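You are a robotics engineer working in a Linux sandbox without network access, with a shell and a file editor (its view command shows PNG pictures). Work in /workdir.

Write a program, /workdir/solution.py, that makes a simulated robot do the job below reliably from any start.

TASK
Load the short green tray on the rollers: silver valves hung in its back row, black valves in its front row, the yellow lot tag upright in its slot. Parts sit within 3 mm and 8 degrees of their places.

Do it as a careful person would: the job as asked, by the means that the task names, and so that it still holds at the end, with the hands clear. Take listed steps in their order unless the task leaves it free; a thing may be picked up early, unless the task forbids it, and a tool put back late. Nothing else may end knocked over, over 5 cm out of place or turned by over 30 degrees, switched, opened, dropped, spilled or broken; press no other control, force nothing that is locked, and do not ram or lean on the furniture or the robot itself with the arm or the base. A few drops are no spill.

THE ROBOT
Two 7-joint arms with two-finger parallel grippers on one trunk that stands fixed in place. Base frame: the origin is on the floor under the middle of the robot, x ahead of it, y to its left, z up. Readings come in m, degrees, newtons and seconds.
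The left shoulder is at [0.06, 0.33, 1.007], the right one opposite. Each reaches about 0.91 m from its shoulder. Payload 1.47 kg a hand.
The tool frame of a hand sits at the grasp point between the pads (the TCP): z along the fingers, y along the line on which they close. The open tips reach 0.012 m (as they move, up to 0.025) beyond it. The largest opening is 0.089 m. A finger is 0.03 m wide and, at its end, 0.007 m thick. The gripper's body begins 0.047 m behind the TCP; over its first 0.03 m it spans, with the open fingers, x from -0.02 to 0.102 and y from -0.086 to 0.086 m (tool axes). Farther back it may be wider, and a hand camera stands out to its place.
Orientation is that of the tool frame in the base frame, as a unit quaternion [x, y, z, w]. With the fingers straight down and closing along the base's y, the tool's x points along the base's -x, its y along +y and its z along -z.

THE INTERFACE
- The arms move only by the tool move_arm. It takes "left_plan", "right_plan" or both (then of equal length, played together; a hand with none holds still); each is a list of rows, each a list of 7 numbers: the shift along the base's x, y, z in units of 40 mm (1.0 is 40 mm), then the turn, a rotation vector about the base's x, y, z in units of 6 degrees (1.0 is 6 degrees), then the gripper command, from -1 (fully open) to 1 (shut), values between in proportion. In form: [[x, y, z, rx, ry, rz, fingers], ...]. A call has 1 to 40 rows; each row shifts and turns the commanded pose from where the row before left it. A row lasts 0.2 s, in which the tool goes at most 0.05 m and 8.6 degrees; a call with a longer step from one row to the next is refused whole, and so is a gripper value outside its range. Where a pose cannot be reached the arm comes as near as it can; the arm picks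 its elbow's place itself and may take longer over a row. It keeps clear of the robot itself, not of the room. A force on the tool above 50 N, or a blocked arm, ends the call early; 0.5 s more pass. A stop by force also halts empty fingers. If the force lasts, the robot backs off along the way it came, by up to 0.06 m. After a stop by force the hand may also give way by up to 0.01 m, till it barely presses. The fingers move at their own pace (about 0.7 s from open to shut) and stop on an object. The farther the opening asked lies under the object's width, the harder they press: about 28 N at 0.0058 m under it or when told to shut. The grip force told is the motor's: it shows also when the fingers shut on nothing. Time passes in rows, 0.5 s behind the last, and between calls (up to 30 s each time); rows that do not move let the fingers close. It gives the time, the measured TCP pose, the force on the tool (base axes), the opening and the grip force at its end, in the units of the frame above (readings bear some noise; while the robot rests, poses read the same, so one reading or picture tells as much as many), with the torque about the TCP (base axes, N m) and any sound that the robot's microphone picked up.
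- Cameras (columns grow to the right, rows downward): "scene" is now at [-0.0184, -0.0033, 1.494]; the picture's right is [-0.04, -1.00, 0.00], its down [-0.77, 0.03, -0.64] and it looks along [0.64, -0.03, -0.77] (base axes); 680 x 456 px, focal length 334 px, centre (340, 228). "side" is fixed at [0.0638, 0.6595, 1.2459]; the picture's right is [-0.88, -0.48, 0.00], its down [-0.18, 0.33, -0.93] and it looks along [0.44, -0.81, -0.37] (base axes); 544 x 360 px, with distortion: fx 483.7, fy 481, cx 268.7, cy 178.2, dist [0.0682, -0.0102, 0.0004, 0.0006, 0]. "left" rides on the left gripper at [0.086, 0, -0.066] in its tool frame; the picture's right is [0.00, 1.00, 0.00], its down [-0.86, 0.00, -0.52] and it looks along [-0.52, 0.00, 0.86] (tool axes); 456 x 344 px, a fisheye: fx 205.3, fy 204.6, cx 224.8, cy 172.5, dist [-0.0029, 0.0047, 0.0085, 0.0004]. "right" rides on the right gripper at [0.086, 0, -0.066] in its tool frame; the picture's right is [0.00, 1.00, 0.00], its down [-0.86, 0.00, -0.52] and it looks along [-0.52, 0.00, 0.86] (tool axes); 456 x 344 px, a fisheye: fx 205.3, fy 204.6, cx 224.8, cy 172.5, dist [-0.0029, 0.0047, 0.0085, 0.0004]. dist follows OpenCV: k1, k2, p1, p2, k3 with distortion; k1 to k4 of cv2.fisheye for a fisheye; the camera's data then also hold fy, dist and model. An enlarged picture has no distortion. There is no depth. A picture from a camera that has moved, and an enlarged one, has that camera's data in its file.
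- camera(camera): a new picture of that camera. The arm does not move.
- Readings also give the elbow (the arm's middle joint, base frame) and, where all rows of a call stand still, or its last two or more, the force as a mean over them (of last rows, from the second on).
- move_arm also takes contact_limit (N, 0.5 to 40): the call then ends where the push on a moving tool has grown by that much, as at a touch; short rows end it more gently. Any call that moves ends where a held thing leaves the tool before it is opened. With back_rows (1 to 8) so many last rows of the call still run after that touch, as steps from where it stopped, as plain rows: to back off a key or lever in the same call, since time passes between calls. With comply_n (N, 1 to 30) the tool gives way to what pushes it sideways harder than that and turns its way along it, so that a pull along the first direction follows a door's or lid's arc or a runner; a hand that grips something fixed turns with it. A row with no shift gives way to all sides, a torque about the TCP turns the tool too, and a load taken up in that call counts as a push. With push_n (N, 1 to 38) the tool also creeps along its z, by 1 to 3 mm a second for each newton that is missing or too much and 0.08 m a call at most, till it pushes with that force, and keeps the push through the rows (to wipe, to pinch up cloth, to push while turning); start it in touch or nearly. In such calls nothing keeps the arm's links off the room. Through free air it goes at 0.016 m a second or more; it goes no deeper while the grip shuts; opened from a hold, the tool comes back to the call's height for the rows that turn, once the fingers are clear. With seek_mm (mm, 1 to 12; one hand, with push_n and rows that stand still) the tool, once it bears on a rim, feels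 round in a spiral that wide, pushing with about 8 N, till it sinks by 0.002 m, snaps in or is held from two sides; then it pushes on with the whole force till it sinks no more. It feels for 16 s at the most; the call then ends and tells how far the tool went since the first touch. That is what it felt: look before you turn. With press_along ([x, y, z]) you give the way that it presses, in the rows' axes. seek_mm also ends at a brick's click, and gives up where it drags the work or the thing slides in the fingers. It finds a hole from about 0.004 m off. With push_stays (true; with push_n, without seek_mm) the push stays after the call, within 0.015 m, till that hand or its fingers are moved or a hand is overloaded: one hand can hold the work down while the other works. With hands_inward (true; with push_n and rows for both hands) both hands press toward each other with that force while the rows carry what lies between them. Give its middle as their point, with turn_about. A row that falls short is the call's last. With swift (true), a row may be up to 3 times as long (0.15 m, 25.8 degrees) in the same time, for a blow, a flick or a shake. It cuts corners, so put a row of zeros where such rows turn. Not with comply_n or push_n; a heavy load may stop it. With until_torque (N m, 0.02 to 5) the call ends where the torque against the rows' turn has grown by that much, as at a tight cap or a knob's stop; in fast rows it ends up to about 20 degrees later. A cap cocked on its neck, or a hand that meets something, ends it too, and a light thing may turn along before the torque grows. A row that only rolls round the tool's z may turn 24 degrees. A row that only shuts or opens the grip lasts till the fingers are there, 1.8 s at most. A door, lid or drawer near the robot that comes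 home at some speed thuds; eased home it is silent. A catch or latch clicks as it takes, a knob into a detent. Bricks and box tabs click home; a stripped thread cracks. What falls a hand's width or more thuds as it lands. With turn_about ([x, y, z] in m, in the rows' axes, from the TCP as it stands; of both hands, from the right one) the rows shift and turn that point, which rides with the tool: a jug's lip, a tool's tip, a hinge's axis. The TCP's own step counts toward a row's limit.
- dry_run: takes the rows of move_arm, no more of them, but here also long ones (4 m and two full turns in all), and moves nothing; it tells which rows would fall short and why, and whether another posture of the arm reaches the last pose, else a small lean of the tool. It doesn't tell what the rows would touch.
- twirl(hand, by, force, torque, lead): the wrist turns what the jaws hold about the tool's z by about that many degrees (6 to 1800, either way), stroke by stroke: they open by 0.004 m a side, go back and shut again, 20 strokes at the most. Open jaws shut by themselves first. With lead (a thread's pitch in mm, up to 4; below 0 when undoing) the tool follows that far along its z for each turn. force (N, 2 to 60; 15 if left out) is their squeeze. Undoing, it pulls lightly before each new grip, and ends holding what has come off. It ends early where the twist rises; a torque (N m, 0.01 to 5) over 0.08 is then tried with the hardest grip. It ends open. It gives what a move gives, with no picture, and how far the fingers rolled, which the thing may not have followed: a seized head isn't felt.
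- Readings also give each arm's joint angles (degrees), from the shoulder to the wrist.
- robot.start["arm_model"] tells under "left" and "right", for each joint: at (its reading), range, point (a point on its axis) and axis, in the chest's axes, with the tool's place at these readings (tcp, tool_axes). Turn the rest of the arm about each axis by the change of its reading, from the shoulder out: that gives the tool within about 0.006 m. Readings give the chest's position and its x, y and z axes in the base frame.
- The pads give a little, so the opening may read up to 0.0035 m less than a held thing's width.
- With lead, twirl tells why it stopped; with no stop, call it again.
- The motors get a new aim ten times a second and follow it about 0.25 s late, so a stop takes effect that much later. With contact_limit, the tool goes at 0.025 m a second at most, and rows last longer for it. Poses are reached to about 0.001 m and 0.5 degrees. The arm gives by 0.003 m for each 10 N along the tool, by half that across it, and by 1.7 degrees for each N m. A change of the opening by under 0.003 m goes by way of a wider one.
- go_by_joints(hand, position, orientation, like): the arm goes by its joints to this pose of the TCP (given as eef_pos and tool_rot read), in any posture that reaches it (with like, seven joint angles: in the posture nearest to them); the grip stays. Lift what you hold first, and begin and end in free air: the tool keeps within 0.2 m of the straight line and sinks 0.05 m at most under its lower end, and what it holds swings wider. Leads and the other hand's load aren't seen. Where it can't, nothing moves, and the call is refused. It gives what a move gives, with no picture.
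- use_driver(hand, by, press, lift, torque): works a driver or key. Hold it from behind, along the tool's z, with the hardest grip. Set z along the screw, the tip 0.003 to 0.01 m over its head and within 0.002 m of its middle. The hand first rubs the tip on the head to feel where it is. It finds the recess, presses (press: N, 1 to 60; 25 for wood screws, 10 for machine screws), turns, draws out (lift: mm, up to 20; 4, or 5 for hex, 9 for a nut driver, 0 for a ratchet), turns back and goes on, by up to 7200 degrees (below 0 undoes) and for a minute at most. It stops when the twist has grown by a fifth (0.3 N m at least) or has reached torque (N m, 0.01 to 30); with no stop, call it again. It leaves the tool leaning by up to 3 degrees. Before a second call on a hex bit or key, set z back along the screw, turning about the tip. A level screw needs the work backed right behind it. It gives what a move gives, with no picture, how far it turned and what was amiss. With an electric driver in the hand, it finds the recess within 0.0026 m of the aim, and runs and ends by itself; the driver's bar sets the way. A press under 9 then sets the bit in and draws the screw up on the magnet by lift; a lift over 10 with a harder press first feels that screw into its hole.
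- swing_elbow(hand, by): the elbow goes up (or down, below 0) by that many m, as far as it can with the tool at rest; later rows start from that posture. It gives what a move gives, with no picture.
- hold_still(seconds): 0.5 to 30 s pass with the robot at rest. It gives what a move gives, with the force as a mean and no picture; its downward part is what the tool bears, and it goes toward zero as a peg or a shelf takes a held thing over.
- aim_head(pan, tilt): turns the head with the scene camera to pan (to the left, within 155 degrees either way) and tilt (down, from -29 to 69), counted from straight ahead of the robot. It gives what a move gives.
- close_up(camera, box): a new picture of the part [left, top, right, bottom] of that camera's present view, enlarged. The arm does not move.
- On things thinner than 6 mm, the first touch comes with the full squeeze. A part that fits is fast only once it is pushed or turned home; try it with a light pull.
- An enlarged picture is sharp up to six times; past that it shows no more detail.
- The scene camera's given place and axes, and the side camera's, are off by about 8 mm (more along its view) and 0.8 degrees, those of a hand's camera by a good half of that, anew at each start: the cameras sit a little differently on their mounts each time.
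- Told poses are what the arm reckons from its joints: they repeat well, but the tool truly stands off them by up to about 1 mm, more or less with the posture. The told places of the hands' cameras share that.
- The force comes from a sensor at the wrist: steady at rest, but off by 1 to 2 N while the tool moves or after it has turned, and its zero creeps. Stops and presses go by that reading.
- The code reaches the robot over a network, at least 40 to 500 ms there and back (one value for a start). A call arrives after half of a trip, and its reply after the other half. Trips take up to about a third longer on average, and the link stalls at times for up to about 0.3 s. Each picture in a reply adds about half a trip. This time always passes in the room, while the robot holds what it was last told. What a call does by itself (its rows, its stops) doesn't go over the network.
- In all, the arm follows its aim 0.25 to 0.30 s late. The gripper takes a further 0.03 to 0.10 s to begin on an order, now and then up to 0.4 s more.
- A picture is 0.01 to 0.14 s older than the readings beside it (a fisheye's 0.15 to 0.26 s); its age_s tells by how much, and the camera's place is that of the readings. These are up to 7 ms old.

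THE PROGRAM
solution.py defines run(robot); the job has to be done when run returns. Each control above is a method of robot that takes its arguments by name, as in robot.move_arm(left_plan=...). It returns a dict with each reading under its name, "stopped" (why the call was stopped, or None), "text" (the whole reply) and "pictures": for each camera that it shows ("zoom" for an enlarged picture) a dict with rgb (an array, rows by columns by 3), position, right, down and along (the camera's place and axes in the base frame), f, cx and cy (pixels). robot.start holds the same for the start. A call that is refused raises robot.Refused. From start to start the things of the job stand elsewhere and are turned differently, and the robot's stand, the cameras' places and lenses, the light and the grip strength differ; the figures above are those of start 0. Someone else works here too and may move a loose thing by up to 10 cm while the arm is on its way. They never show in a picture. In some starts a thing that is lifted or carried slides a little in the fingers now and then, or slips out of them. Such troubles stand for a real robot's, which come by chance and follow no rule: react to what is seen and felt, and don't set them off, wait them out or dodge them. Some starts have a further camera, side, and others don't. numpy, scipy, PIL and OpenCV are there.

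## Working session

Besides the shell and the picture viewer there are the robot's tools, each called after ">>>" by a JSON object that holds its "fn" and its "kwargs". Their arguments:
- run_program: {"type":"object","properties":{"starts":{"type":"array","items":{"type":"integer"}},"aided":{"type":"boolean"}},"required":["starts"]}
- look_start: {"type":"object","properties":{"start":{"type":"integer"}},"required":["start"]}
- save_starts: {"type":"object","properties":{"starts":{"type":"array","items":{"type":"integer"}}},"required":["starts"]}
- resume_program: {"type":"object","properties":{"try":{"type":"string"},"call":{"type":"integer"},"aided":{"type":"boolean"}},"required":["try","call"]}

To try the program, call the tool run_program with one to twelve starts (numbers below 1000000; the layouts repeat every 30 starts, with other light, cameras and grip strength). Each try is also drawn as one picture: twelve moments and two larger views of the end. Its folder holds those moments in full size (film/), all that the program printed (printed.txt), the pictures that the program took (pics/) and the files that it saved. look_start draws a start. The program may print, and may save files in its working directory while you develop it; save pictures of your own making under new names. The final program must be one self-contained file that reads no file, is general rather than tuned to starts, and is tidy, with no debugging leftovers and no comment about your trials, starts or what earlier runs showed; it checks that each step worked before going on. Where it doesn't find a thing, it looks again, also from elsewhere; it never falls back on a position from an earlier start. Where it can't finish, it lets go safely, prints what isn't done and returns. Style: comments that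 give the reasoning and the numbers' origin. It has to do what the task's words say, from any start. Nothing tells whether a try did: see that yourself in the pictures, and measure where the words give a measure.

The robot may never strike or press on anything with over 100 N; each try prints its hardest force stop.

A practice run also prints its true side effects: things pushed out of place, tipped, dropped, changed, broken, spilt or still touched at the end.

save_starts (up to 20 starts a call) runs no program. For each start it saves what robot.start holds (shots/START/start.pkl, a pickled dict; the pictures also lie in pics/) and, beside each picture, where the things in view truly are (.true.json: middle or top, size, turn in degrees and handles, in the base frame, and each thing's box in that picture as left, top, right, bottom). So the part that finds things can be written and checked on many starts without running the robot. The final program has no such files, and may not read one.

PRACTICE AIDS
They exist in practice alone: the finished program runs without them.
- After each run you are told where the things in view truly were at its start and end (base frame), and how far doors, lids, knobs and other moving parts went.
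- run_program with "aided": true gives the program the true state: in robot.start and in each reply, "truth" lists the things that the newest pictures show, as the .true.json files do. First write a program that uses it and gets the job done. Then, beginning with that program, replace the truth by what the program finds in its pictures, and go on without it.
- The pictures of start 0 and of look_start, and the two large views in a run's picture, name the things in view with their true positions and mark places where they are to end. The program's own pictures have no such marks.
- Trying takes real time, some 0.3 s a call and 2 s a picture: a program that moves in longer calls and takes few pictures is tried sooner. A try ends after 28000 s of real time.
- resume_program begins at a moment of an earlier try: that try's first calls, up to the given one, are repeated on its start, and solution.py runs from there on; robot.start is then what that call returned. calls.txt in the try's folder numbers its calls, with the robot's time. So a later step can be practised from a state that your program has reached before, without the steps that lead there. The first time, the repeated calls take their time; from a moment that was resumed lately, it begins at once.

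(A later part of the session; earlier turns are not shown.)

```bash
cd /workdir && cat src/p0_doc.py src/p1_geometry.py
```

```text
"""Load the short green tray: silver valves into its back row, black valves into its front row,
then the yellow lot tag into its slot. The red valves stay in their carriers.

1. The head's camera finds the tray roughly by its pattern of holes. Each hand's camera then sees
   that pattern from four sides, which fixes both the tray and the camera's mount.
2. The hand cameras survey the carriers on either side for valve heads and the tag.
3. Each part is measured again from close by, gripped and checked by its width, and drawn out.
   Over the tray, one picture shows where the tray stands now and how the part hangs in the fingers.
   The part is let down by feel, released, and looked at in its place.
4. After a trouble, what is still held is put back, and the tray and the carriers are looked over anew.

Lengths are in metres and in the base frame unless a name says otherwise.
"""
from contextlib import suppress
from dataclasses import dataclass
from functools import cached_property

import cv2
import numpy as np
from scipy import ndimage
from scipy.optimize import least_squares
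from scipy.spatial import cKDTree
from scipy.spatial.transform import Rotation

UP = np.array([0.0, 0.0, 1.0])

# ---- The robot ----

SIDE = {"left": 1, "right": -1}
SHOULDER_X, SHOULDER_Y = 0.06, 0.33
FINGERS_DOWN = Rotation.from_quat([0, 1, 0, 0])
FULL_OPENING = 0.0892
FINGER_REACH, FINGER_HALF_WIDTH = 0.0235, 0.015     # the tips beyond the TCP, at a small opening
TOUCH = 6.0                                         # N: well over the 2 N of error in a moving reading

# Parts of a hand camera's picture (radians below its middle, half size): the ground ahead of
# the fingers, wide and near, and what the fingers hold.
WIDE_PART, NEAR_PART, HELD_PART = (-0.16, 0.535), (-0.21, 0.39), (0.11, 0.46)

# ---- The things: their sizes come from triangulation in the hand cameras' pictures ----

# The tray's frame has its origin on the deck amid the countersinks, and x toward the tag's slot.
ROW_PITCH, HOLE_PITCH = 0.0232, 0.0468
HOLES = np.array([[(row - 2.5) * ROW_PITCH, (k - 2.75 + row % 2 / 2) * HOLE_PITCH, 0.0]
                  for row in range(6) for k in range(6)])
ROWS = {"silver": HOLES[30:], "black": HOLES[:6]}   # back row and front row, from right to left
THROAT_DEPTH = 0.008                                # a countersink narrows to its dark bore this far down
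DECK_HALF, RIM_HEIGHT = np.array([0.081, 0.149]), 0.010
SLOT_MOUTH, SLOT_DEPTH = np.array([0.0968, 0.0, 0.015]), 0.025
CARRIER_Y = 0.29                                    # a carrier stands on the rollers at either end

# A part's place is the middle of its upper edge; these heights count from the tray's deck.
HEAD_IN_CARRIER, HEAD_SEATED = 0.001, {"silver": 0.004, "black": 0.002}
TAG_TOP_IN_CARRIER = -0.025
HEAD_RADIUS = {"silver": 0.0147, "black": 0.0122}
HEAD_MARGIN, STEM_RADIUS, VALVE_LENGTH = 0.002, 0.00275, 0.0945
SLEEVE_RADII, SLEEVE_UNDER_HEAD = (0.011, 0.0142), 0.060
TAG_WIDTH, TAG_HEIGHT = 0.060, 0.065

# The fingers' gap on each part: heads of 30 and 25 mm less the pads' give. A red head has 28 mm.
GAP = {"silver": 0.0294, "black": 0.0246, "tag": 0.004}


# ---- Geometry and pictures ----

class View:
    """A picture and its camera, corrected by the error of its mount (shift, turn)."""

    def __init__(self, picture, mount=np.zeros(6)):
        told = Rotation.from_matrix(np.column_stack([picture[k] for k in ("right", "down", "along")]))
        self.picture = picture
        self.origin = picture["position"] + told.apply(mount[:3])
        self.axes = (told * Rotation.from_rotvec(mount[3:])).as_matrix()

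    @cached_property
    def edges(self):
        return edge_field(self.picture["rgb"], 1.2)

    def project(self, points):
        """Column and row of base points; the given centre counts from a pixel's edge."""
        p = self.picture
        local = (np.asarray(points) - self.origin) @ self.axes
        if p.get("model") == "fisheye":
            radius = np.hypot(local[..., 0], local[..., 1]) + 1e-12
            angle = np.arctan2(radius, local[..., 2])
            scale = angle * np.polyval([*p["dist"][::-1], 1], angle ** 2) / radius
        else:
            scale = 1 / np.maximum(local[..., 2], 1e-6)
        focal = np.array([p["f"], p.get("fy", p["f"])])
        return local[..., :2] * scale[..., None] * focal + [p["cx"] - 0.5, p["cy"] - 0.5]

    def sees(self, points, margin=3):
        """Inside the frame, and within the 60 degrees that a fisheye's lit circle spans."""
        pixels = self.project(points)
        size = np.array(self.picture["rgb"].shape[1::-1])
        rays = np.asarray(points) - self.origin
        ahead = rays @ self.axes[:, 2] > 0.5 * np.linalg.norm(rays, axis=-1)
        return ahead & np.all((pixels > margin) & (pixels < size - 1 - margin), axis=-1)

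    def slant(self, points):
        """Degrees between the vertical and the sight line to each point."""
        rays = np.asarray(points) - self.origin
        return np.degrees(np.arctan2(np.hypot(rays[..., 0], rays[..., 1]), -rays[..., 2]))

    def plan(self, grid):
        """The picture laid onto a level grid of points: a true-to-scale plan of that plane."""
        pixels = np.clip(self.project(grid), -1e4, 1e4).astype(np.float32)
        return cv2.remap(self.picture["rgb"].astype(np.float32), pixels[..., 0], pixels[..., 1],
                         cv2.INTER_LINEAR, borderMode=cv2.BORDER_REPLICATE)

    def onto_level(self, pixels, height):
        """Where the sight lines of a distortion-free picture's pixels meet a level plane."""
        p = self.picture
        flat = (np.asarray(pixels, float) + 0.5 - [p["cx"], p["cy"]]) / p["f"]
        rays = np.concatenate([flat, np.ones_like(flat[..., :1])], axis=-1) @ self.axes.T
        return self.origin + rays * (height - self.origin[2]) / np.minimum(rays[..., 2:], -1e-3)


@dataclass
class Tray:
    centre: np.ndarray
    yaw: float      # degrees

    def at(self, points):
        return self.centre + np.asarray(points) @ turn(self.yaw).as_matrix().T

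    def local(self, points):
        return (np.asarray(points) - self.centre) @ turn(self.yaw).as_matrix()

    def throats(self):
        return self.at(HOLES) - THROAT_DEPTH * UP


def turn(yaw):
    return Rotation.from_euler("z", yaw, degrees=True)


def unit(vectors):
    return vectors / (np.linalg.norm(vectors, axis=-1, keepdims=True) + 1e-12)


def level_grid(centre, half_x, half_y, step):
    """Points of a level rectangle; rows run along the base's x, columns along its y."""
    xs, ys = (np.arange(-round(h / step), round(h / step) + 1) * step for h in (half_x, half_y))
    x, y = np.meshgrid(xs, ys, indexing="ij")
    return np.asarray(centre) + np.stack([x, y, np.zeros_like(x)], axis=-1)


def blur(image, sigma):
    return cv2.GaussianBlur(image, (0, 0), sigma)


def peaks(score, least, apart):
    """Index arrays of the local maxima above `least`."""
    return np.nonzero((score == ndimage.maximum_filter(score, apart)) & (score > least))


# Colours are ratios, so that they hold in shade; the added 10 grey levels drown the grain in black.
def greenness(rgb):
    r, g, b = np.moveaxis(rgb, -1, 0)
    return np.minimum(2 * (g - r), g - b) / (g + 10)


def yellowness(rgb):
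    r, g, b = np.moveaxis(rgb, -1, 0)
    return np.where(r > 0.95 * g, (np.minimum(r, g) - b) / (r + 10), 0)


def redness(rgb):
    r, g, b = np.moveaxis(rgb, -1, 0)
    return (r - np.maximum(g, b)) / (r + 10)


def edge_field(rgb, sigma, faint=0.025):
    """The edges' normals as complex numbers of twice their angle, so that a dark-to-light
    and a light-to-dark edge count alike. The length is near 1 for every edge steeper than
    `faint` (relative change for each pixel), which keeps glare from outvoting shade."""
    smooth = np.log(blur(rgb.astype(np.float32), sigma) + 12)
    along_rows, along_columns = np.gradient(smooth, axis=(0, 1))
    slope = along_columns + 1j * along_rows
    return (slope ** 2).mean(axis=-1) / ((np.abs(slope) ** 2).mean(axis=-1) + faint ** 2)


# ---- Finding the tray ----

def dark_spots(view, centre, half, step=0.0007):
    """The bores: dark dots of some 7 mm amid green, as points at the height of `centre`."""
    grid = level_grid(centre, half, half, step)
    plan = view.plan(grid)
    light = np.log(plan[..., 1] + 5)
    dip = blur(light, 0.004 / step) - blur(light, 0.0018 / step)
    usable = view.sees(grid, 6) & (greenness(blur(plan, 0.006 / step)) > 0.2)
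    reach = round(0.0045 / step)
    spots = []
    for i, j in zip(*peaks(dip, 0.07, round(0.012 / step))):
        window = np.s_[i - reach:i + reach + 1, j - reach:j + reach + 1]
        if not usable[i, j] or dip[window].size < (2 * reach + 1) ** 2:
            continue
        weight = np.clip(dip[window] - 0.5 * dip[i, j], 0, None)
        # A dot's dip ends within the window; that of a dark line runs on through its border.
        if weight[1:-1, 1:-1].sum() > 0.97 * weight.sum():
            spots.append(np.average(grid[window], axis=(0, 1), weights=weight))
    return np.reshape(spots, (-1, 3))


def fit_lattice(spots, guess):
    """Fit centre, yaw and scale of the hole pattern (x + iy) to the spots near a guess of them."""
    pattern = HOLES[:, 0] + 1j * HOLES[:, 1]
    centre, factor = guess
    for gate in (0.006, 0.003, 0.002):
        misses = np.abs((centre + factor * pattern)[:, None] - spots)
        matched = misses.min(axis=1) < gate
        if matched.sum() < 4:
            return None
        terms = np.column_stack([np.ones(matched.sum()), pattern[matched]])
        centre, factor = np.linalg.lstsq(terms, spots[misses.argmin(axis=1)[matched]], rcond=None)[0]
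    return centre, factor, matched


def find_tray(view, around, half=0.25):
    """Search a picture for the tray's 6 x 6 staggered holes, near a point and about its height.

    Returns the tray and the number of holes that were seen, or None."""
    spots = dark_spots(view, around - THROAT_DEPTH * UP, half)
    if len(spots) < 8:
        return None
    flat = spots[:, 0] + 1j * spots[:, 1]
    # Each hole's nearest neighbours lie along the diagonals: they give the scale, and the yaw
    # up to a quarter turn. The tray lies along the rollers, across the robot's front.
    steps = (flat[cKDTree(spots).query(spots, 3)[1][:, 1:]] - flat[:, None]).ravel()
    steps = steps[np.abs(np.abs(steps) / np.median(np.abs(steps)) - 1) < 0.1]
    if len(steps) < 8:
        return None
    scale = np.mean(np.abs(steps)) / np.hypot(ROW_PITCH, HOLE_PITCH / 2)
    factor = scale * np.exp(1j * np.angle(-np.sum(steps ** 4)) / 4)
    pattern = factor * (HOLES[:, 0] + 1j * HOLES[:, 1])
    centres = (flat[:, None] - pattern).ravel()
    places = centres[:, None] + pattern
    misses = cKDTree(spots[:, :2]).query(np.stack([places.real, places.imag], axis=-1))[0]
    votes = np.clip(1.3 - misses / 0.006, 0, 1).sum(axis=1)
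    # The pattern repeats, and holes may be hidden or filled: of the placings with many votes
    # take the one whose deck is green all along its border.
    best, best_score = None, -np.inf
    for k in np.argsort(-votes)[:120]:
        fit = fit_lattice(flat, (centres[k], factor))
        if fit is None:
            continue
        centre, fitted, matched = fit
        seen_at = np.array([centre.real, centre.imag, spots[0, 2]])
        middle = view.origin + (seen_at - view.origin) / abs(fitted) + THROAT_DEPTH * UP
        tray = Tray(middle, np.degrees(np.angle(fitted)))
        score = matched.sum() - 30 * off_deck_share(view, tray)
        if score > best_score:
            best, best_score = (tray, int(matched.sum())), score
    return best


def off_deck_share(view, tray):
    """The share of the deck's supposed border that is lit but not green."""
    along = np.linspace(-1, 1, 15)
    square = [(a, s, 0) for a in along for s in (-1, 1)] + [(s, a, 0) for a in along for s in (-1, 1)]
    border = tray.at(np.array(square) * [*(DECK_HALF - 0.004), 0])
    colours = view.plan(border[None])[0]
    return np.mean(view.sees(border) & (greenness(colours) < 0.2) & (colours.max(axis=-1) > 25))


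def green_boxes(picture):
    """Boxes round the larger green patches of a picture, the most vivid first."""
    rgb = blur(picture["rgb"].astype(np.float32), 1.5)
    labels, _ = ndimage.label(ndimage.binary_opening(greenness(rgb) > 0.35, iterations=2))
    found = []
    for n, (rows, columns) in enumerate(ndimage.find_objects(labels), 1):
        patch = labels == n
        if patch.sum() > 500:
            pad = 0.15 * (columns.stop - columns.start)
            box = [columns.start - pad, rows.start - pad, columns.stop + pad, rows.stop + pad]
            found.append((rgb[patch, 1].sum(), box))
    return [box for _, box in sorted(found, reverse=True)]


def match_bores(view, tray, gate):
    """Indices and places of the bores seen steeply enough that their countersink hides no part."""
    throats = tray.throats()
    spots = dark_spots(view, tray.centre - THROAT_DEPTH * UP, 0.17)
    if not len(spots):
        return np.zeros(0, int), spots
    misses, nearest = cKDTree(spots).query(throats)
    indices = np.nonzero((misses < gate) & (view.slant(throats) < 38))[0]
    return indices, spots[nearest[indices]]


def hole_sightings(view, tray):
    indices, spots = match_bores(view, tray, 0.003)
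    return indices, view.project(spots)


def shifted_tray(view, tray):
    """The tray after a shift of up to 8 mm, if three of its bores agree on that, else None."""
    indices, spots = match_bores(view, tray, 0.008)
    shifts = spots - tray.throats()[indices]
    if len(shifts) < 3:
        return None
    agreeing = shifts[np.linalg.norm(shifts - np.median(shifts, axis=0), axis=1) < 0.0015]
    # After a shift by whole holes the bores would agree too, but the deck's border would not.
    if len(agreeing) < max(3, 0.6 * len(shifts)) or off_deck_share(view, tray) > 0.2:
        return None
    return Tray(tray.centre + agreeing.mean(axis=0), tray.yaw)


def calibrate(sightings, tray):
    """Fit the level tray and each hand camera's mount to all (hand, picture, indices, pixels).

    Returns the tray, the mounts and the median miss in pixels."""
    def unpack(x):
        mounts = {hand: x[4 + 6 * k:10 + 6 * k] for k, hand in enumerate(SIDE)}
        return Tray(x[:3], np.degrees(x[3])), mounts

    def misses(x):
        guess, mounts = unpack(x)
        throats = guess.throats()
        seen = [(View(picture, mounts[hand]).project(throats[indices]) - pixels).ravel()
                for hand, picture, indices, pixels in sightings]
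        # The mounts are said to be good to about 4 mm and 0.5 degrees (0.009 rad).
        return np.concatenate([*seen, 0.5 * x[4:] / np.tile([0.004] * 3 + [0.009] * 3, 2)])

    start = np.concatenate([tray.centre, [np.radians(tray.yaw)], np.zeros(12)])
    fit = least_squares(misses, start, loss="soft_l1", f_scale=0.4, x_scale=1e-3)
    return *unpack(fit.x), np.median(np.abs(fit.fun))
```

```bash
cd /workdir && cat src/p2_parts.py src/p3_hand.py
```

```text
# ---- Finding the valves and the tag ----

GOOD_FIT = 0.55     # an edge runs along more than half of the supposed outline

ANGLES = np.linspace(0, 2 * np.pi, 48, endpoint=False)
RADII = np.column_stack([np.cos(ANGLES), np.sin(ANGLES), 0 * ANGLES])
TANGENTS = np.cross(UP, RADII)


@dataclass(eq=False)
class Part:
    kind: str
    place: np.ndarray
    score: float        # how well it was seen, up to 1
    yaw: float = 0.0    # of a tag, in degrees; 0 is long along y


def search(score, centre, spans, step):
    """The best point and its score within centre +- spans: on a grid, then on a finer one."""
    best, spans = np.asarray(centre, float), np.asarray(spans, float)
    for _ in range(2):
        axes = [np.arange(-round(span / step), round(span / step) + 1) * step for span in spans]
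        points = best + np.stack(np.meshgrid(*axes, indexing="ij"), axis=-1).reshape(-1, len(axes))
        scores = score(points)
        best, spans, step = points[scores.argmax()], np.minimum(spans, step), step / 4
    return best, scores.max()


def outline_score(view, points, tangents):
    """For supposed outlines (points along the last but one axis): 1 if an edge runs all along."""
    pixels = view.project(points)
    run = view.project(points + 1e-4 * tangents) - pixels
    normal = 1j * (run[..., 0] + 1j * run[..., 1])
    seen = ndimage.map_coordinates(view.edges, [pixels[..., 1], pixels[..., 0]], order=1)
    return (seen * np.exp(-2j * np.angle(normal))).real.mean(axis=-1)


def head_score(view, places, kind):
    """How well level heads fit at these places. A head's outline is its upper edge on the far
    side and the lower edge of its margin on the side toward the camera."""
    near = RADII @ (view.origin - places.mean(axis=0)) > 0
    outline = places[:, None] + HEAD_RADIUS[kind] * RADII - HEAD_MARGIN * near[:, None] * UP
    return outline_score(view, outline, TANGENTS)


def fit_head(views, kind, guess, spans):
    """The place within guess +- spans where a head of that kind fits best, and its score."""
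    return search(lambda places: np.mean([head_score(view, places, kind) for view in views], axis=0),
                  guess, spans, 0.0007)


def identify_head(views, guess, spans):
    """The head near a guess, or None."""
    silver, black = (Part(kind, *fit_head(views, kind, guess, spans)) for kind in ("silver", "black"))
    # A silver head's domed face holds smaller circles too: the black outline has to win clearly.
    head = black if black.score > silver.score + 0.11 else silver
    if redness(mean_colour(views, head.place)) > 0.35:
        head.kind = "red"
    return head if head.score > GOOD_FIT else None


def mean_colour(views, place):
    return np.mean([view.plan(level_grid(place, 0.007, 0.007, 0.001)) for view in views], axis=(0, 1, 2))


def ring_score(field, radius):
    """For each pixel: how well edges run round a circle of that many pixels (1 at best)."""
    reach = int(radius + 4)
    rows, columns = np.mgrid[-reach:reach + 1, -reach:reach + 1]
    offset = columns + 1j * rows
    ring = np.exp(-0.5 * ((np.abs(offset) - radius) / 0.7) ** 2)
    kernel = ring / ring.sum() * np.exp(2j * np.angle(offset))
    return sum(cv2.filter2D(part(field).astype(np.float32), -1, part(kernel).astype(np.float32))
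               for part in (np.real, np.imag))


def survey_heads(views, grid):
    """The heads at the grid's height, from overlapping pictures.

    A head lies at the same spot in the plans of all pictures. The sleeves' rings, which look
    much alike, stand lower and so shift from plan to plan: two pictures have to agree."""
    step = grid[0, 1, 1] - grid[0, 0, 1]
    usable = np.array([view.sees(grid, 15) & (view.slant(grid) < 48) for view in views])
    fields = [edge_field(view.plan(grid), 1.0) for view in views]
    rings = [np.max([ring_score(field, radius / step) for radius in HEAD_RADIUS.values()], axis=0)
             for field in fields]
    agreed = np.sort(ndimage.maximum_filter(rings, (1, 3, 3)) * usable, axis=0)[-2]
    found = [identify_head([view for view, valid in zip(views, usable[:, i, j]) if valid],
                           grid[i, j], [0.003, 0.003, 0])
             for i, j in zip(*peaks(blur(agreed, 0.7), 0.4, round(0.04 / step)))
             if usable[:, i, j].sum() >= 2]
    return [head for head in found if head]


def stem_direction(view, head):
    """The way from a head down its stem. A valve leans by 3 to 7 degrees in its sleeve, with
    its tip under the middle of the sleeve's white ring; without a ring it is taken as plumb."""
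    def score(centres):
        return np.mean([outline_score(view, centres[:, None] + radius * RADII, TANGENTS)
                        for radius in SLEEVE_RADII], axis=0)

    ring, fit = search(score, head - SLEEVE_UNDER_HEAD * UP, [0.013, 0.013, 0], 0.0007)
    return unit(np.array([*(ring - head)[:2], -VALVE_LENGTH])) if fit > 0.3 else -UP


def held_valve(view, kind, head, tip, across):
    """Head and tip of the valve in the fingers, from where they were when it was gripped.

    The head shows how far it has slid down, the stem's two long edges how far it has swung
    `across` the view. The polished tip itself mirrors the deck and can't be made out."""
    def head_fit(moves):
        return head_score(view, head + moves @ [-UP, across], kind)

    def stem_fit(swings):
        stems = (tip + swings * across - head)[:, None]
        middle = head + np.linspace(0.4, 0.9, 40)[:, None] * stems
        flank = STEM_RADIUS * unit(np.cross(stems, middle - view.origin))
        return np.mean([outline_score(view, middle + sign * flank, stems) for sign in (-1, 1)], axis=0)

    move, fit = search(head_fit, [0.008, 0], [0.012, 0.0015], 0.0005)
    if fit > 0.25:
        head, tip = head + move @ [-UP, across], tip - move[0] * UP
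    swing, fit = search(stem_fit, [0], [0.016], 0.0004)
    return head, tip + swing * across * (fit > 0.4)


def tag_guesses(view, around, half):
    """The yellow patches about as long as the tag is wide, in the plan at the height of
    `around`. The rollers' yellow stops are half as long."""
    grid = level_grid(around, half, half, 0.001)
    yellow = (yellowness(blur(view.plan(grid), 1.0)) > 0.4) & view.sees(grid)
    labels, _ = ndimage.label(ndimage.binary_opening(yellow))
    guesses = []
    for n, window in enumerate(ndimage.find_objects(labels), 1):
        points = grid[window][labels[window] == n]
        middle, sides, angle = cv2.minAreaRect(points[:, :2].astype(np.float32))
        length, yaw = max(sides) / TAG_WIDTH, (angle + 90 * (sides[1] > sides[0])) % 180 - 90
        if 0.75 < length < 1.7:
            guesses.append(Part("tag", np.array([*middle, around[2]]), 1 - abs(length - 1), yaw))
    return guesses


def fit_tag(view, top, yaw):
    """The middle and yaw of the tag's top edge near a guess, or None, in a picture from above.

    Glare bleaches that edge, so it is sought as a light, not green bar between darker flanks."""
    rgb = blur(view.picture["rgb"].astype(np.float32), 1.5)
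    light = rgb[..., :2].min(axis=-1) * (rgb[..., 0] > 0.9 * rgb[..., 1]) / 255
    along = np.linspace(-0.5, 0.5, 31) * TAG_WIDTH

    def points(poses, across):
        """Poses are x, y and the yaw as the swing of the bar's end, so that all are lengths."""
        line = np.exp(2j * poses[:, 2:] / TAG_WIDTH) * (across + 1j * along) + poses[:, :1] + 1j * poses[:, 1:2]
        return np.stack([line.real, line.imag, np.full(line.shape, top[2])], axis=-1)

    def contrast(poses):
        def sample(across):
            return ndimage.map_coordinates(light, view.project(points(poses, across)).T[::-1], order=1)
        return (np.minimum(sample(-0.001), sample(0.001)) - (sample(-0.004) + sample(0.004)) / 2).mean(axis=0)

    pose, score = search(contrast, [*top[:2], np.radians(yaw) * TAG_WIDTH / 2], [0.014, 0.014, 0.008], 0.001)
    tint = max(yellowness(view.plan(points(pose[None], across))).mean() for across in (-0.002, 0, 0.002))
    if score < 0.15 or tint < 0.15:
        return None
    return np.array([*pose[:2], top[2]]), np.degrees(2 * pose[2] / TAG_WIDTH)


# ---- Moving the arms ----

class Trouble(Exception):
    """A step did not work out."""


class TrayLost(Trouble):
    """The tray is not where it was last seen."""


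def upright(yaw, pitch=0.0):
    """Fingers down and turned by yaw. A pitch about the closing line makes the camera look
    more steeply; one below 0 draws the wrist back toward the camera's side."""
    return Rotation.from_euler("ZY", [yaw, pitch], degrees=True) * FINGERS_DOWN


def tilting(source, goal):
    """The small rotation that takes one direction to another."""
    axis = np.cross(unit(source), unit(goal))
    return Rotation.from_rotvec(unit(axis) * np.arcsin(np.linalg.norm(axis)))


class Hand:
    """One arm with its gripper and camera."""

    def __init__(self, robot, name):
        self.robot, self.name, self.side = robot, name, SIDE[name]
        self.shoulder = np.array([SHOULDER_X, self.side * SHOULDER_Y])
        self.readings = robot.start
        self.mount = np.zeros(6)
        self.fingers = -1.0
        self.offset = np.zeros(3)
        self.shots = []     # for each picture: the tool's axes, and the way from the TCP to the camera
        picture = self.look().picture
        self.camera = self.rotation.inv().apply(self.shots[0][1])
        self.centre, self.focal = np.array([picture["cx"], picture["cy"]]), picture["f"]

    def reading(self, key):
        return np.array(self.readings[f"{self.name}_{key}"])

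    @property
    def position(self):
        return self.reading("eef_pos") + self.offset

    @property
    def rotation(self):
        return Rotation.from_quat(self.reading("tool_rot"))

    def look(self, part=None):
        """A whole picture, or a close-up of a part of it."""
        if part is None:
            picture = self.robot.camera(camera=self.name)["pictures"][self.name]
        else:
            corners = self.centre + self.focal * (np.array([0, part[0]]) + [[-part[1]], [part[1]]])
            box = corners.round().astype(int).ravel().tolist()
            picture = self.robot.close_up(camera=self.name, box=box)["pictures"]["zoom"]
        self.shots.append((self.rotation.as_matrix(), picture["position"] - self.reading("eef_pos")))
        return View(picture, self.mount)

    def reckon_as_camera(self):
        """The TCP's reading is a steady millimetre off the camera's. Shots at several wrist
        turns tell that offset, fixed in the base, from the camera's place, fixed in the tool."""
        terms = np.vstack([np.hstack([np.eye(3), axes]) for axes, _ in self.shots])
        fit = np.linalg.lstsq(terms, np.concatenate([way for _, way in self.shots]), rcond=None)[0]
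        self.offset = np.clip(fit[:3], -0.0015, 0.0015)

    def yaw_for(self, target, extra=50):
        """A yaw that suits the wrist: its last joint reads about `extra` - 180, and ends at -175."""
        away = target[:2] - self.shoulder
        return np.degrees(np.arctan2(away[1], away[0])) + self.side * extra

    def pitch_for(self, target, yaw):
        """With plumb fingers the arm ends 0.67 m from its shoulder: toward there, lean the wrist back."""
        away = target[:2] - self.shoulder
        ahead = away @ turn(yaw).apply([1, 0, 0])[:2]
        return -np.sign(ahead) * np.interp(np.linalg.norm(away), [0.61, 0.70], [0, 12])

    def try_move(self, *way, step=0.04, **options):
        """Go straight through the (position, rotation) waypoints; tells if it got to the last."""
        position, rotation, rows = self.position, self.rotation, []
        for goal, aim in way:
            shift, spin = goal - position, (aim * rotation.inv()).as_rotvec(degrees=True)
            count = int(1 + max(np.linalg.norm(shift) / step, np.linalg.norm(spin) / 8))
            rows += count * [[*(shift / count / 0.04), *(spin / count / 6), self.fingers]]
            # The arm follows a good row late: a still row keeps corners sharp and pictures true.
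            rows.append([0] * 6 + [self.fingers])
            position, rotation = goal, aim
        for first in range(0, len(rows), 40):
            self.readings = self.robot.move_arm(**{f"{self.name}_plan": rows[first:first + 40]}, **options)
            if self.readings["stopped"]:
                return False
        return (np.linalg.norm(self.position - position) < 0.003
                and (self.rotation * rotation.inv()).magnitude() < np.radians(2))

    def move(self, *way, **options):
        # After a stop the commanded pose is a few mm off the measured one: a second go mends that.
        if not self.try_move(*way, **options) and (self.readings["stopped"] or not self.try_move(way[-1])):
            raise Trouble(f"the {self.name} arm fell short: {self.readings['stopped'] or 'out of reach'}")

    def feel_to(self, position, rotation, limit=TOUCH):
        """Go slowly and stop at a touch; gives the distance that was left."""
        self.try_move((position, rotation), step=0.01, contact_limit=limit)
        return np.linalg.norm(self.position - position)

    def rise_to(self, height):
        if self.position[2] < height - 0.003:
            self.move((np.array([*self.position[:2], height]), self.rotation))

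    def view_from(self, place, rotation, part=None):
        """A picture with the camera at about that place; it knows where it really was taken."""
        if not self.try_move((place - rotation.apply(self.camera), rotation)) and self.readings["stopped"]:
            raise Trouble(f"the {self.name} arm was stopped: {self.readings['stopped']}")
        return self.look(part)

    def open_on_the_way(self, gap):
        self.fingers = max(-1.0, 1 - 2 * gap / FULL_OPENING)

    def grip(self, gap):
        self.open_on_the_way(gap)
        self.readings = self.robot.move_arm(**{f"{self.name}_plan": [[0] * 6 + [self.fingers]]})

    def is_twisted(self, limit):
        """With the upper arm rolled, or the wrist wound the other way, the elbow sinks toward
        the bench and the last joint runs into its end."""
        joints = self.reading("joint angles")
        return abs(joints[2]) > limit or joints[6] > 0

    def park(self, middle_y=0.0):
        """Out to its own side, over all that stands on the bench, in a posture fit for the work."""
        place = np.array([0.36, middle_y + self.side * 0.38, 1.15])
        rotation = upright(self.yaw_for(place))
        self.try_move((place, rotation if self.reading("joint angles")[6] < 0 else self.rotation))
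        if self.is_twisted(20) and self.position[2] > 1.1:
            like = [-self.side * self.yaw_for(place, 0), -25, 0, 110, 0, 95, -130]
            with suppress(self.robot.Refused):      # then it works on in the posture that it has
                self.readings = self.robot.go_by_joints(hand=self.name, position=place.tolist(),
                                                        orientation=rotation.as_quat().tolist(), like=like)
        if np.linalg.norm(self.position - place) > 0.03:
            raise Trouble(f"the {self.name} arm can't get clear")
```

```bash
cd /workdir && cat src/p4_job.py; cat src/dev_tail.py 2>/dev/null || cat dev_tail.py
```

```text
# ---- The job ----

EMPTY, SEATED, UNCLEAR = "empty", "seated", "unclear"
GRIP_DEPTH = 0.003      # of a part's top beyond the TCP: 20 mm of pad stay under it against slides
CARRY_HEIGHT = 0.030    # of a part's lower end over the deck: it clears the rim after any such slide


class Job:
    def __init__(self, robot):
        self.robot = robot
        self.hands = [Hand(robot, name) for name in SIDE]
        self.active = None          # the hand that is not parked
        self.taken = None           # (kind, position, rotation) of the grasp, while a part is held
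        self.tray = None
        self.parts = []             # seen in the carriers
        # The tray's places, in the order of the task and of the leaflet behind the tray.
        self.places = {"silver": [EMPTY] * 6, "black": [EMPTY] * 6, "tag": [EMPTY]}

    # -- Hands --

    def use(self, hand):
        """Only one hand at a time is over the bench."""
        if self.active and (self.active is not hand or hand.is_twisted(50)):
            self.active.park(self.tray.centre[1])
        self.active = hand
        return hand

    def holds(self):
        return self.taken is not None and abs(self.active.reading("finger_gap") - GAP[self.taken[0]]) < 0.0013

    def take(self, kind, position, rotation):
        """Come down on a part along the fingers, grip it and check it by its width."""
        hand = self.active
        hand.move((position + 0.035 * UP, rotation))
        if hand.feel_to(position, rotation) > 0.003:
            raise Trouble(f"the fingers met something on the way down to the {kind} part")
        hand.grip(0)
        self.taken = kind, position, rotation
        if not self.holds():
            self.release()
            raise Trouble(f"what the fingers closed on was not as wide as a {kind} part")

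    def carry(self, *way, step=0.03):
        arrived = self.active.try_move(*way, step=step)
        if not self.holds():
            raise Trouble(f"the {self.taken[0]} part left the fingers")
        if not arrived:
            raise Trouble(f"the {self.taken[0]} part could not be carried: {self.active.readings['stopped']}")

    def release(self):
        """Open by 4 mm a side only, as the neighbours are near, and go up."""
        hand, kind = self.active, self.taken[0]
        hand.grip(max(GAP[kind], hand.reading("finger_gap")) + 0.009)
        self.taken = None
        hand.rise_to(hand.position[2] + 0.045)

    def free_hand(self):
        """After a trouble: put back what is still held where it came from, and go up."""
        hand = self.active
        if self.taken and hand.reading("finger_gap") > 0.002:
            _, position, rotation = self.taken
            above = np.array([*position[:2], self.tray.centre[2] + CARRY_HEIGHT + VALVE_LENGTH + GRIP_DEPTH])
            hand.try_move((np.array([*hand.position[:2], above[2]]), hand.rotation), (above, rotation), step=0.02)
            hand.feel_to(position, rotation)
            self.release()
        self.taken = None
        if hand and self.tray:
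            hand.rise_to(self.tray.centre[2] + 0.1)

    # -- Looking --

    def sight_tray(self):
        """Find the tray roughly with the head's camera, turning the head if need be.

        The big green tray beside the rollers is out of one arm's reach, and so ruled out."""
        for aim in (None, (0, 55), (20, 50), (-20, 50), (0, 40), (0, 65)):
            if aim:
                self.robot.aim_head(pan=aim[0], tilt=aim[1])
            picture = self.robot.camera(camera="scene")["pictures"]["scene"]
            for box in green_boxes(picture)[:3]:
                box = np.clip(box, 0, 2 * picture["rgb"].shape[1::-1]).astype(int).tolist()
                view = View(self.robot.close_up(camera="scene", box=box)["pictures"]["zoom"])
                # Any bench height will do to begin with: the holes' spacing gives the true one.
                middle = view.onto_level([view.picture["cx"], view.picture["cy"]], 0.82)
                tray, holes = find_tray(view, middle, 0.3) or (None, 0)
                if holes >= 16 and abs(tray.centre[1]) < 0.3 and 0.7 < tray.centre[2] < 1.0:
                    return tray
        raise Trouble("the tray was not found")

    def calibrate_cameras(self):
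        """Fix the tray and the hand cameras' mounts from the holes, seen at several wrist turns."""
        # Camera place over the tray (left hand's), yaw and pitch.
        stations = [((-0.03, 0.06, 0.20), 25, 0), ((0, 0.03, 0.19), 70, 25),
                    ((0, 0.05, 0.16), 125, 0), ((-0.03, 0, 0.16), 70, -10)]
        for _ in range(3):
            found = []
            for hand in self.hands:
                self.use(hand)
                for place, extra, pitch in stations:
                    view = hand.view_from(self.tray.at(np.multiply(place, [1, hand.side, 1])),
                                          upright(hand.yaw_for(self.tray.centre, extra), pitch))
                    tray, holes = find_tray(view, self.tray.centre) or (None, 0)
                    if holes >= 12:
                        found.append((hand.name, view, tray))
            if not found:
                self.use(None)
                self.tray = self.sight_tray()
                continue
            # A picture that took the pattern a hole further on is 33 mm or more off the others.
            self.tray = Tray(np.median([tray.centre for *_, tray in found], axis=0),
                             np.median([tray.yaw for *_, tray in found]))
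            sightings = [(name, view.picture, *hole_sightings(view, tray)) for name, view, tray in found
                         if np.linalg.norm((tray.centre - self.tray.centre)[:2]) < 0.02]
            if all(sum(name == seen[0] for seen in sightings) >= 3 for name in SIDE):
                tray, mounts, miss = calibrate(sightings, self.tray)
                if miss < 0.6:
                    self.tray = tray
                    for hand in self.hands:
                        hand.mount = mounts[hand.name]
                        hand.reckon_as_camera()
                    return
        raise Trouble("the hand cameras could not make out the tray's holes")

    def follow_tray(self, view):
        """The tray rolls a little between its stops, and may be moved: measure it anew."""
        tray = shifted_tray(view, self.tray) or shifted_tray(self.active.look(), self.tray)
        if tray is None:
            raise TrayLost("the tray is not where it was")
        self.tray = tray

    def survey(self, hand, spread=0.0):
        """Note the valves and the tag on a hand's side; with a spread, from further places too."""
        self.use(hand)
        stations = [(-0.02, -0.05), (0.03, 0), (-0.02, 0.05)] + [(0, 0.05 + spread), (-spread, 0)] * (spread > 0)
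        places = self.tray.at([[x, hand.side * (CARRIER_Y + y), 0.22] for x, y in stations])
        views = [hand.view_from(place, upright(hand.yaw_for(place, 60), 20), WIDE_PART) for place in places]
        middle = self.tray.at([0, hand.side * (CARRIER_Y + 0.05), 0])

        def is_here(place):
            return hand.side * self.tray.local(place)[1] > DECK_HALF[1]

        found = survey_heads(views, level_grid(middle + HEAD_IN_CARRIER * UP, 0.2, 0.2, 0.0008))
        for view in views:
            found += tag_guesses(view, middle + TAG_TOP_IN_CARRIER * UP, 0.2)
        self.parts = ([part for part in self.parts if not is_here(part.place)]
                      + [part for part in found if is_here(part.place)])

    def inspect_rows(self):
        """Check each place of both rows from two sides: the right head, centred and fully down."""
        hand = self.use(self.active or self.hands[0])
        hand.open_on_the_way(FULL_OPENING)
        rotation = upright(self.tray.yaw + hand.side * 10)
        views = [hand.view_from(self.tray.at([-0.08, hand.side * y, 0.2]), rotation) for y in (0.08, -0.03)]
        self.follow_tray(views[-1])
        for kind, row in ROWS.items():
            for k, seat in enumerate(self.tray.at(row) + HEAD_SEATED[kind] * UP):
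                head = identify_head(views, seat, [0.006, 0.006, 0])
                if greenness(mean_colour(views, seat)) > 0.35:
                    self.places[kind][k] = EMPTY
                elif head and head.kind == kind and np.linalg.norm(head.place - seat) < 0.0035:
                    self.places[kind][k] = SEATED
                else:
                    self.places[kind][k] = UNCLEAR

    # -- The valves --

    def load_valve(self, valve):
        """Each hand fills the row from its own end inward."""
        kind, hand = valve.kind, self.active
        empty = [k for k, state in enumerate(self.places[kind]) if state == EMPTY]
        k = empty[-1] if hand.side > 0 else empty[0]
        hole = ROWS[kind][k]
        # The fingers close along the row, off the back and front rims, as far as the wrist allows.
        yaw = self.tray.yaw + hand.side * max(0, hand.side * (hand.yaw_for(self.tray.at(hole), 20) - self.tray.yaw))
        pitch = hand.pitch_for(self.tray.at(hole), yaw)
        head, tip = self.pick_valve(kind, valve.place, pitch)
        self.places[kind][k] = UNCLEAR
        self.hang_valve(kind, hole, head, tip, upright(yaw, pitch))
        self.check_seat(kind, hole, upright(yaw, pitch))
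        self.places[kind][k] = SEATED

    def pick_valve(self, kind, guess, pitch):
        """Take a valve by the edge of its head; gives its head and tip in the tool's frame."""
        hand = self.active
        yaw = hand.yaw_for(guess)
        hand.open_on_the_way(GAP[kind] + 0.013)
        # From 55 mm aside, the head leaves most of its sleeve in sight.
        view = hand.view_from(guess + turn(yaw).apply([-0.055, 0, 0.14]), upright(yaw), NEAR_PART)
        valve = identify_head([view], guess, [0.012, 0.012, 0])
        if valve is None or valve.kind != kind:
            raise Trouble(f"a {kind} valve is no longer where it was")
        head, stem = valve.place, stem_direction(view, valve.place)
        rotation = tilting(-UP, stem) * upright(yaw, pitch)
        position = head - rotation.apply([0, 0, GRIP_DEPTH])
        self.take(kind, position, rotation)
        ends = hand.rotation.inv().apply([head, head + VALVE_LENGTH * stem] - hand.position)
        ends[0, 1] = 0      # the pads have centred the head, while the sleeve held the tip
        # Out of the sleeve, which is 35 mm deep, along the stem; then over the other heads.
        drawn = position - 0.04 * stem
        lift = self.tray.centre[2] + CARRY_HEIGHT + VALVE_LENGTH - head[2]
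        self.carry((drawn, rotation), (drawn + (lift - 0.04) * UP, rotation), step=0.02)
        return ends

    def hang_valve(self, kind, hole, head, tip, rotation):
        """Let the held valve down into a hole (tray's frame) till the fingers near the deck."""
        hand = self.active

        def pose(tip_height, ahead=0.0):
            plumb = tilting(rotation.apply(tip - head), -UP) * rotation
            return self.tray.at(hole + [ahead, 0, tip_height]) - plumb.apply(tip), plumb

        # A countersink leads the tip in from 8 mm off. If it lands on the deck all the same, it
        # has swung along the camera's line of sight, where the picture can't tell.
        for ahead in (0, 0.008, -0.008):
            self.carry(pose(CARRY_HEIGHT))
            view = hand.look(HELD_PART)
            self.follow_tray(view)
            ends = held_valve(view, kind, *(hand.position + hand.rotation.apply([head, tip])),
                              hand.rotation.apply([0, 1, 0]))
            head, tip = hand.rotation.inv().apply(ends - hand.position)
            self.carry(pose(0.018, ahead))
            position, plumb = pose(0)
            corners = plumb.apply([[x, 0, FINGER_REACH] for x in (-FINGER_HALF_WIDTH, FINGER_HALF_WIDTH)])
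            # At the two corner holes the outer finger stands over the rim.
            floor = self.tray.centre[2] + RIM_HEIGHT * (abs(hole[1]) + 0.03 > DECK_HALF[1])
            position[2] = floor + 0.004 - corners[:, 2].min()
            if ahead and hand.feel_to(*pose(-0.015, ahead)) > 0.003:
                continue
            left = hand.feel_to(position, plumb)
            if left < 0.008 or not self.holds():
                return self.release()
            self.carry((hand.position + (pose(CARRY_HEIGHT)[0][2] - hand.position[2]) * UP, hand.rotation))
        raise Trouble(f"a {kind} valve would not go into its hole")

    def check_seat(self, kind, hole, rotation):
        view = self.active.view_from(self.tray.at(hole + [-0.075, 0, 0.16]), rotation, WIDE_PART)
        self.tray = shifted_tray(view, self.tray) or self.tray
        seat = self.tray.at(hole) + HEAD_SEATED[kind] * UP
        place, fit = fit_head([view], kind, seat, [0.006, 0.006, 0])
        if fit < GOOD_FIT or np.linalg.norm(place - seat) > 0.003:
            raise Trouble(f"a {kind} valve is not seen hanging in its hole")

    # -- The tag --

    def sight_tag(self, top, yaw):
        """The middle and yaw of the tag's top edge, from straight above a guess of them, or None."""
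        hand = self.active
        hand.open_on_the_way(0.022)
        for _ in range(3):
            view = hand.view_from(top + turn(yaw).apply([0, hand.side * -0.02, 0.16]),
                                  upright(yaw + hand.side * 90, 5), NEAR_PART)
            found = fit_tag(view, top, yaw)
            # From aside, the tag's face would widen the bar.
            if found is None or np.linalg.norm(found[0] - top) < 0.004:
                return found
            top, yaw = found
        return None

    def load_tag(self, tag):
        """Carry the tag to the slot without turning it round, so that its text still faces the front."""
        hand = self.active
        found = self.sight_tag(tag.place, tag.yaw)
        if found is None:
            raise Trouble("the tag is no longer where it was")
        top, yaw = found
        pitch = hand.pitch_for(self.tray.at(SLOT_MOUTH), self.tray.yaw + hand.side * 90)
        rotation = upright(yaw + hand.side * 90, pitch)
        foot = rotation.inv().apply(-(GRIP_DEPTH + TAG_HEIGHT) * UP)
        position = top + GRIP_DEPTH * UP
        self.take("tag", position, rotation)

        def pose(foot_height, aside=(0, 0)):
            aligned = upright(self.tray.yaw + hand.side * 90, pitch)
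            return self.tray.at(SLOT_MOUTH + [*aside, foot_height]) - aligned.apply(foot), aligned

        clear = CARRY_HEIGHT - SLOT_MOUTH[2] + 0.005
        self.carry((np.array([*position[:2], pose(clear)[0][2]]), rotation), step=0.02)
        # The slot's funnel is only 2 mm wider than the tag all round: if it lands on the brim, feel about.
        for aside in 0.001 * np.array([(0, 0), (-2, 0), (2, 0), (0, 4), (0, -4), (0, 8), (0, -8)]):
            self.carry(pose(clear, aside))
            self.follow_tray(hand.look(HELD_PART))
            self.carry(pose(clear - 0.005, aside))
            # Aimed 3 mm past the bottom; a tag that has slid in the fingers touches it sooner.
            # 10 N let the funnel nudge the tray, and are a third of what the pads hold.
            if hand.feel_to(*pose(-SLOT_DEPTH - 0.003, aside), limit=10) < 0.018 or not self.holds():
                self.release()
                self.inspect_slot()
                if self.lacking("tag"):
                    raise Trouble("the tag is not seen standing in its slot")
                return
        raise Trouble("the tag would not go into its slot")

    def inspect_slot(self):
        top = self.tray.at(SLOT_MOUTH) + (TAG_HEIGHT - SLOT_DEPTH) * UP
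        found = self.sight_tag(top, self.tray.yaw)
        if found is None:
            self.places["tag"][0] = EMPTY
        elif np.linalg.norm(found[0] - top) < 0.005 and abs(found[1] - self.tray.yaw) < 6:
            self.places["tag"][0] = SEATED
        else:
            self.places["tag"][0] = UNCLEAR

    # -- All of it --

    def lacking(self, kind):
        return sum(state != SEATED for state in self.places[kind])

    def next_part(self, kind):
        """Of the best-seen parts that there is room for, the nearest to the tray on the side
        of the hand that is out; None if there is none."""
        def order(part):
            aside = self.tray.local(part.place)[1]
            return self.active.side * aside < 0, abs(aside)

        parts = sorted((part for part in self.parts if part.kind == kind), key=lambda part: -part.score)
        return min(parts[:self.places[kind].count(EMPTY)], key=order, default=None)

    def load(self, kind):
        """Fill the places of a kind. With no such part left in mind, look again, twice at most."""
        move, inspect = (self.load_tag, self.inspect_slot) if kind == "tag" else (self.load_valve, self.inspect_rows)
        searches, troubles = 0, 0
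        while self.lacking(kind) and troubles < 8:
            try:
                part = self.next_part(kind)
                if part:
                    self.parts.remove(part)
                    self.use(self.hands[0 if self.tray.local(part.place)[1] > 0 else 1])
                    move(part)
                elif searches < 2:
                    searches += 1
                    inspect()
                    if EMPTY in self.places[kind]:
                        for hand in self.hands:
                            self.survey(hand, spread=0.04 * searches)
                else:
                    return
            except Trouble as trouble:
                searches, troubles = 0, troubles + 1
                self.recover(trouble)

    def recover(self, trouble):
        print(f"Trying again, as {trouble}.")
        self.free_hand()
        if isinstance(trouble, TrayLost):
            self.calibrate_cameras()

    def work(self):
        for hand in self.hands:
            hand.park()
        self.tray = self.sight_tray()
        self.calibrate_cameras()
        for hand in reversed(self.hands):
            self.survey(hand)
        # What the closing look finds amiss gets a second round.
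        for _ in range(2):
            for kind in self.places:
                self.load(kind)
            try:
                self.inspect_rows()
            except Trouble as trouble:
                self.recover(trouble)
                self.inspect_rows()
            if not any(map(self.lacking, self.places)):
                return


def run(robot):
    job = Job(robot)
    for step in (job.work, job.free_hand, lambda: job.use(None)):
        try:
            step()
        except (Trouble, robot.Refused) as trouble:
            print(f"Giving up, as {trouble}.")
    missing = [f"{job.lacking(kind)} {kind} part(s)" for kind in job.places if job.lacking(kind)]
    print(f"Not in place: {', '.join(missing)}." if missing else "The tray is loaded.")


# ======== development logging (not part of the final program) ========
import pickle as _pickle, sys as _sys, time as _time, traceback as _tb
_LOG = []
_TXT = open("dev.txt", "w")


def _say(*a):
    print(*a, file=_TXT, flush=True)


def _where():
    f, names = _sys._getframe(2), []
    while f:
        n = f.f_code.co_name
        if n in ("run", "_inner"): 
            if n == "run": break
        elif not n.startswith("<") and n not in ("try_move", "move", "look", "view_from", "work", "load", "load_valve"):
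            names.append(n)
        f = f.f_back
    return "/".join(names[::-1][-3:])


class _Robot:
    def __init__(s, robot):
        s._r, s.start, s.Refused, s._st, s._n = robot, robot.start, robot.Refused, robot.start, 0

    def __getattr__(s, name):
        def call(**kw):
            w = _where(); s._n += 1
            try:
                r = getattr(s._r, name)(**kw)
            except s.Refused as e:
                _say(s._n, w, name, "REFUSED", str(e)[:300]); raise
            if name in ("camera", "close_up"):
                p = r["pictures"]["zoom" if name == "close_up" else kw["camera"]]
                j = _JOB[0] if _JOB else None
                _LOG.append(dict(n=s._n, cam=kw["camera"], box=kw.get("box"), tag=w.split("/")[-1], where=w, pic=p, truth=r.get("truth"),
                                 st={k: v for k, v in s._st.items() if k != "pictures"},
                                 tray=j and j.tray and (j.tray.centre.copy(), j.tray.yaw), mounts=j and {h.name: h.mount for h in j.hands}))
                _say(s._n, w, name, kw["camera"], "log", len(_LOG) - 1)
            elif "left_eef_pos" in r:
                s._st = r
                h = kw.get("hand") or ("left" if "left_plan" in kw else "right")
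                R = Rotation.from_quat(r[h + "_tool_rot"]); p = np.array(r[h + "_eef_pos"])
                extra = [l[:150] for l in r["text"].split("\n") if l and not l.startswith(("left", "right", "time", "chest", "head", "stopped", "truth"))]
                held = [(t["name"][:3], np.round(1000 * R.inv().apply(t["centre"] - p)).astype(int).tolist(), t.get("tilt")) for t in r.get("truth") or []
                        if ("valve" in t["name"] or "tag" in t["name"]) and "carrier" not in t["name"] and np.linalg.norm(R.inv().apply(t["centre"] - p)[:2]) < 0.02]
                _say(s._n, w, name[:4], h[0], r["time"], np.round(p, 4), np.round((R * FINGERS_DOWN.inv()).as_euler("ZYX", degrees=True)).astype(int),
                     "F", r[h + "_contact_force"], "gap", r[h + "_finger_gap"], "j", np.round(r[h + "_joint angles"]).astype(int), "ez", r[h + "_elbow"][2],
                     *held, "STOP " + r["stopped"][:200] if r["stopped"] else "", *extra)
            return r
        return call


def _trace(name, show):
    f = globals()[name]
    def _inner(*a, **k):
        r = f(*a, **k)
        _say("   >", name, show(r, *a)); return r
    globals()[name] = _inner


_mm = lambda v: np.round(1000 * np.asarray(v, float), 1).tolist()
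_trace("held_valve", lambda r, v, k, h, t, *a: (_mm(r[0] - h), _mm(r[1] - t)))
_trace("stem_direction", lambda r, *a: _mm(r * VALVE_LENGTH))
_trace("shifted_tray", lambda r, v, t: r and _mm(r.centre - t.centre))
_trace("find_tray", lambda r, *a: r and (_mm(r[0].centre), round(r[0].yaw, 1), r[1]))
_trace("calibrate", lambda r, *a: (_mm(r[0].centre), round(r[0].yaw, 2), [_mm(m) for m in r[1].values()], round(r[2], 2)))
_trace("survey_heads", lambda r, *a: [(h.kind[0], _mm(h.place[:2]), round(float(h.score), 2)) for h in r])
_trace("tag_guesses", lambda r, *a: [(_mm(b.place), round(b.yaw, 1)) for b in r])
_trace("fit_tag", lambda r, v, t, y: r and (_mm(r[0]), _mm(r[0] - t), round(float(r[1]), 1)))
_print = print
def print(*a, **k):
    if "file" not in k: _print("!!!", *a, file=_TXT, flush=True)
    _print(*a, **k)
_fit = fit_head
def fit_head(views, kind, guess, spans):
    r = _fit(views, kind, guess, spans)
    if spans[0] > 0.003: _say("   > fit_head", kind, _mm(r[0] - guess), round(r[1], 2))
    return r


_JOB = []
_init = Job.__init__
def _job_init(self, robot):
    _init(self, robot); _JOB.append(self)
Job.__init__ = _job_init
_run = run
def run(robot):
    try:
        _run(_Robot(robot))
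    finally:
        _pickle.dump(_LOG, open("log.pkl", "wb"))
```

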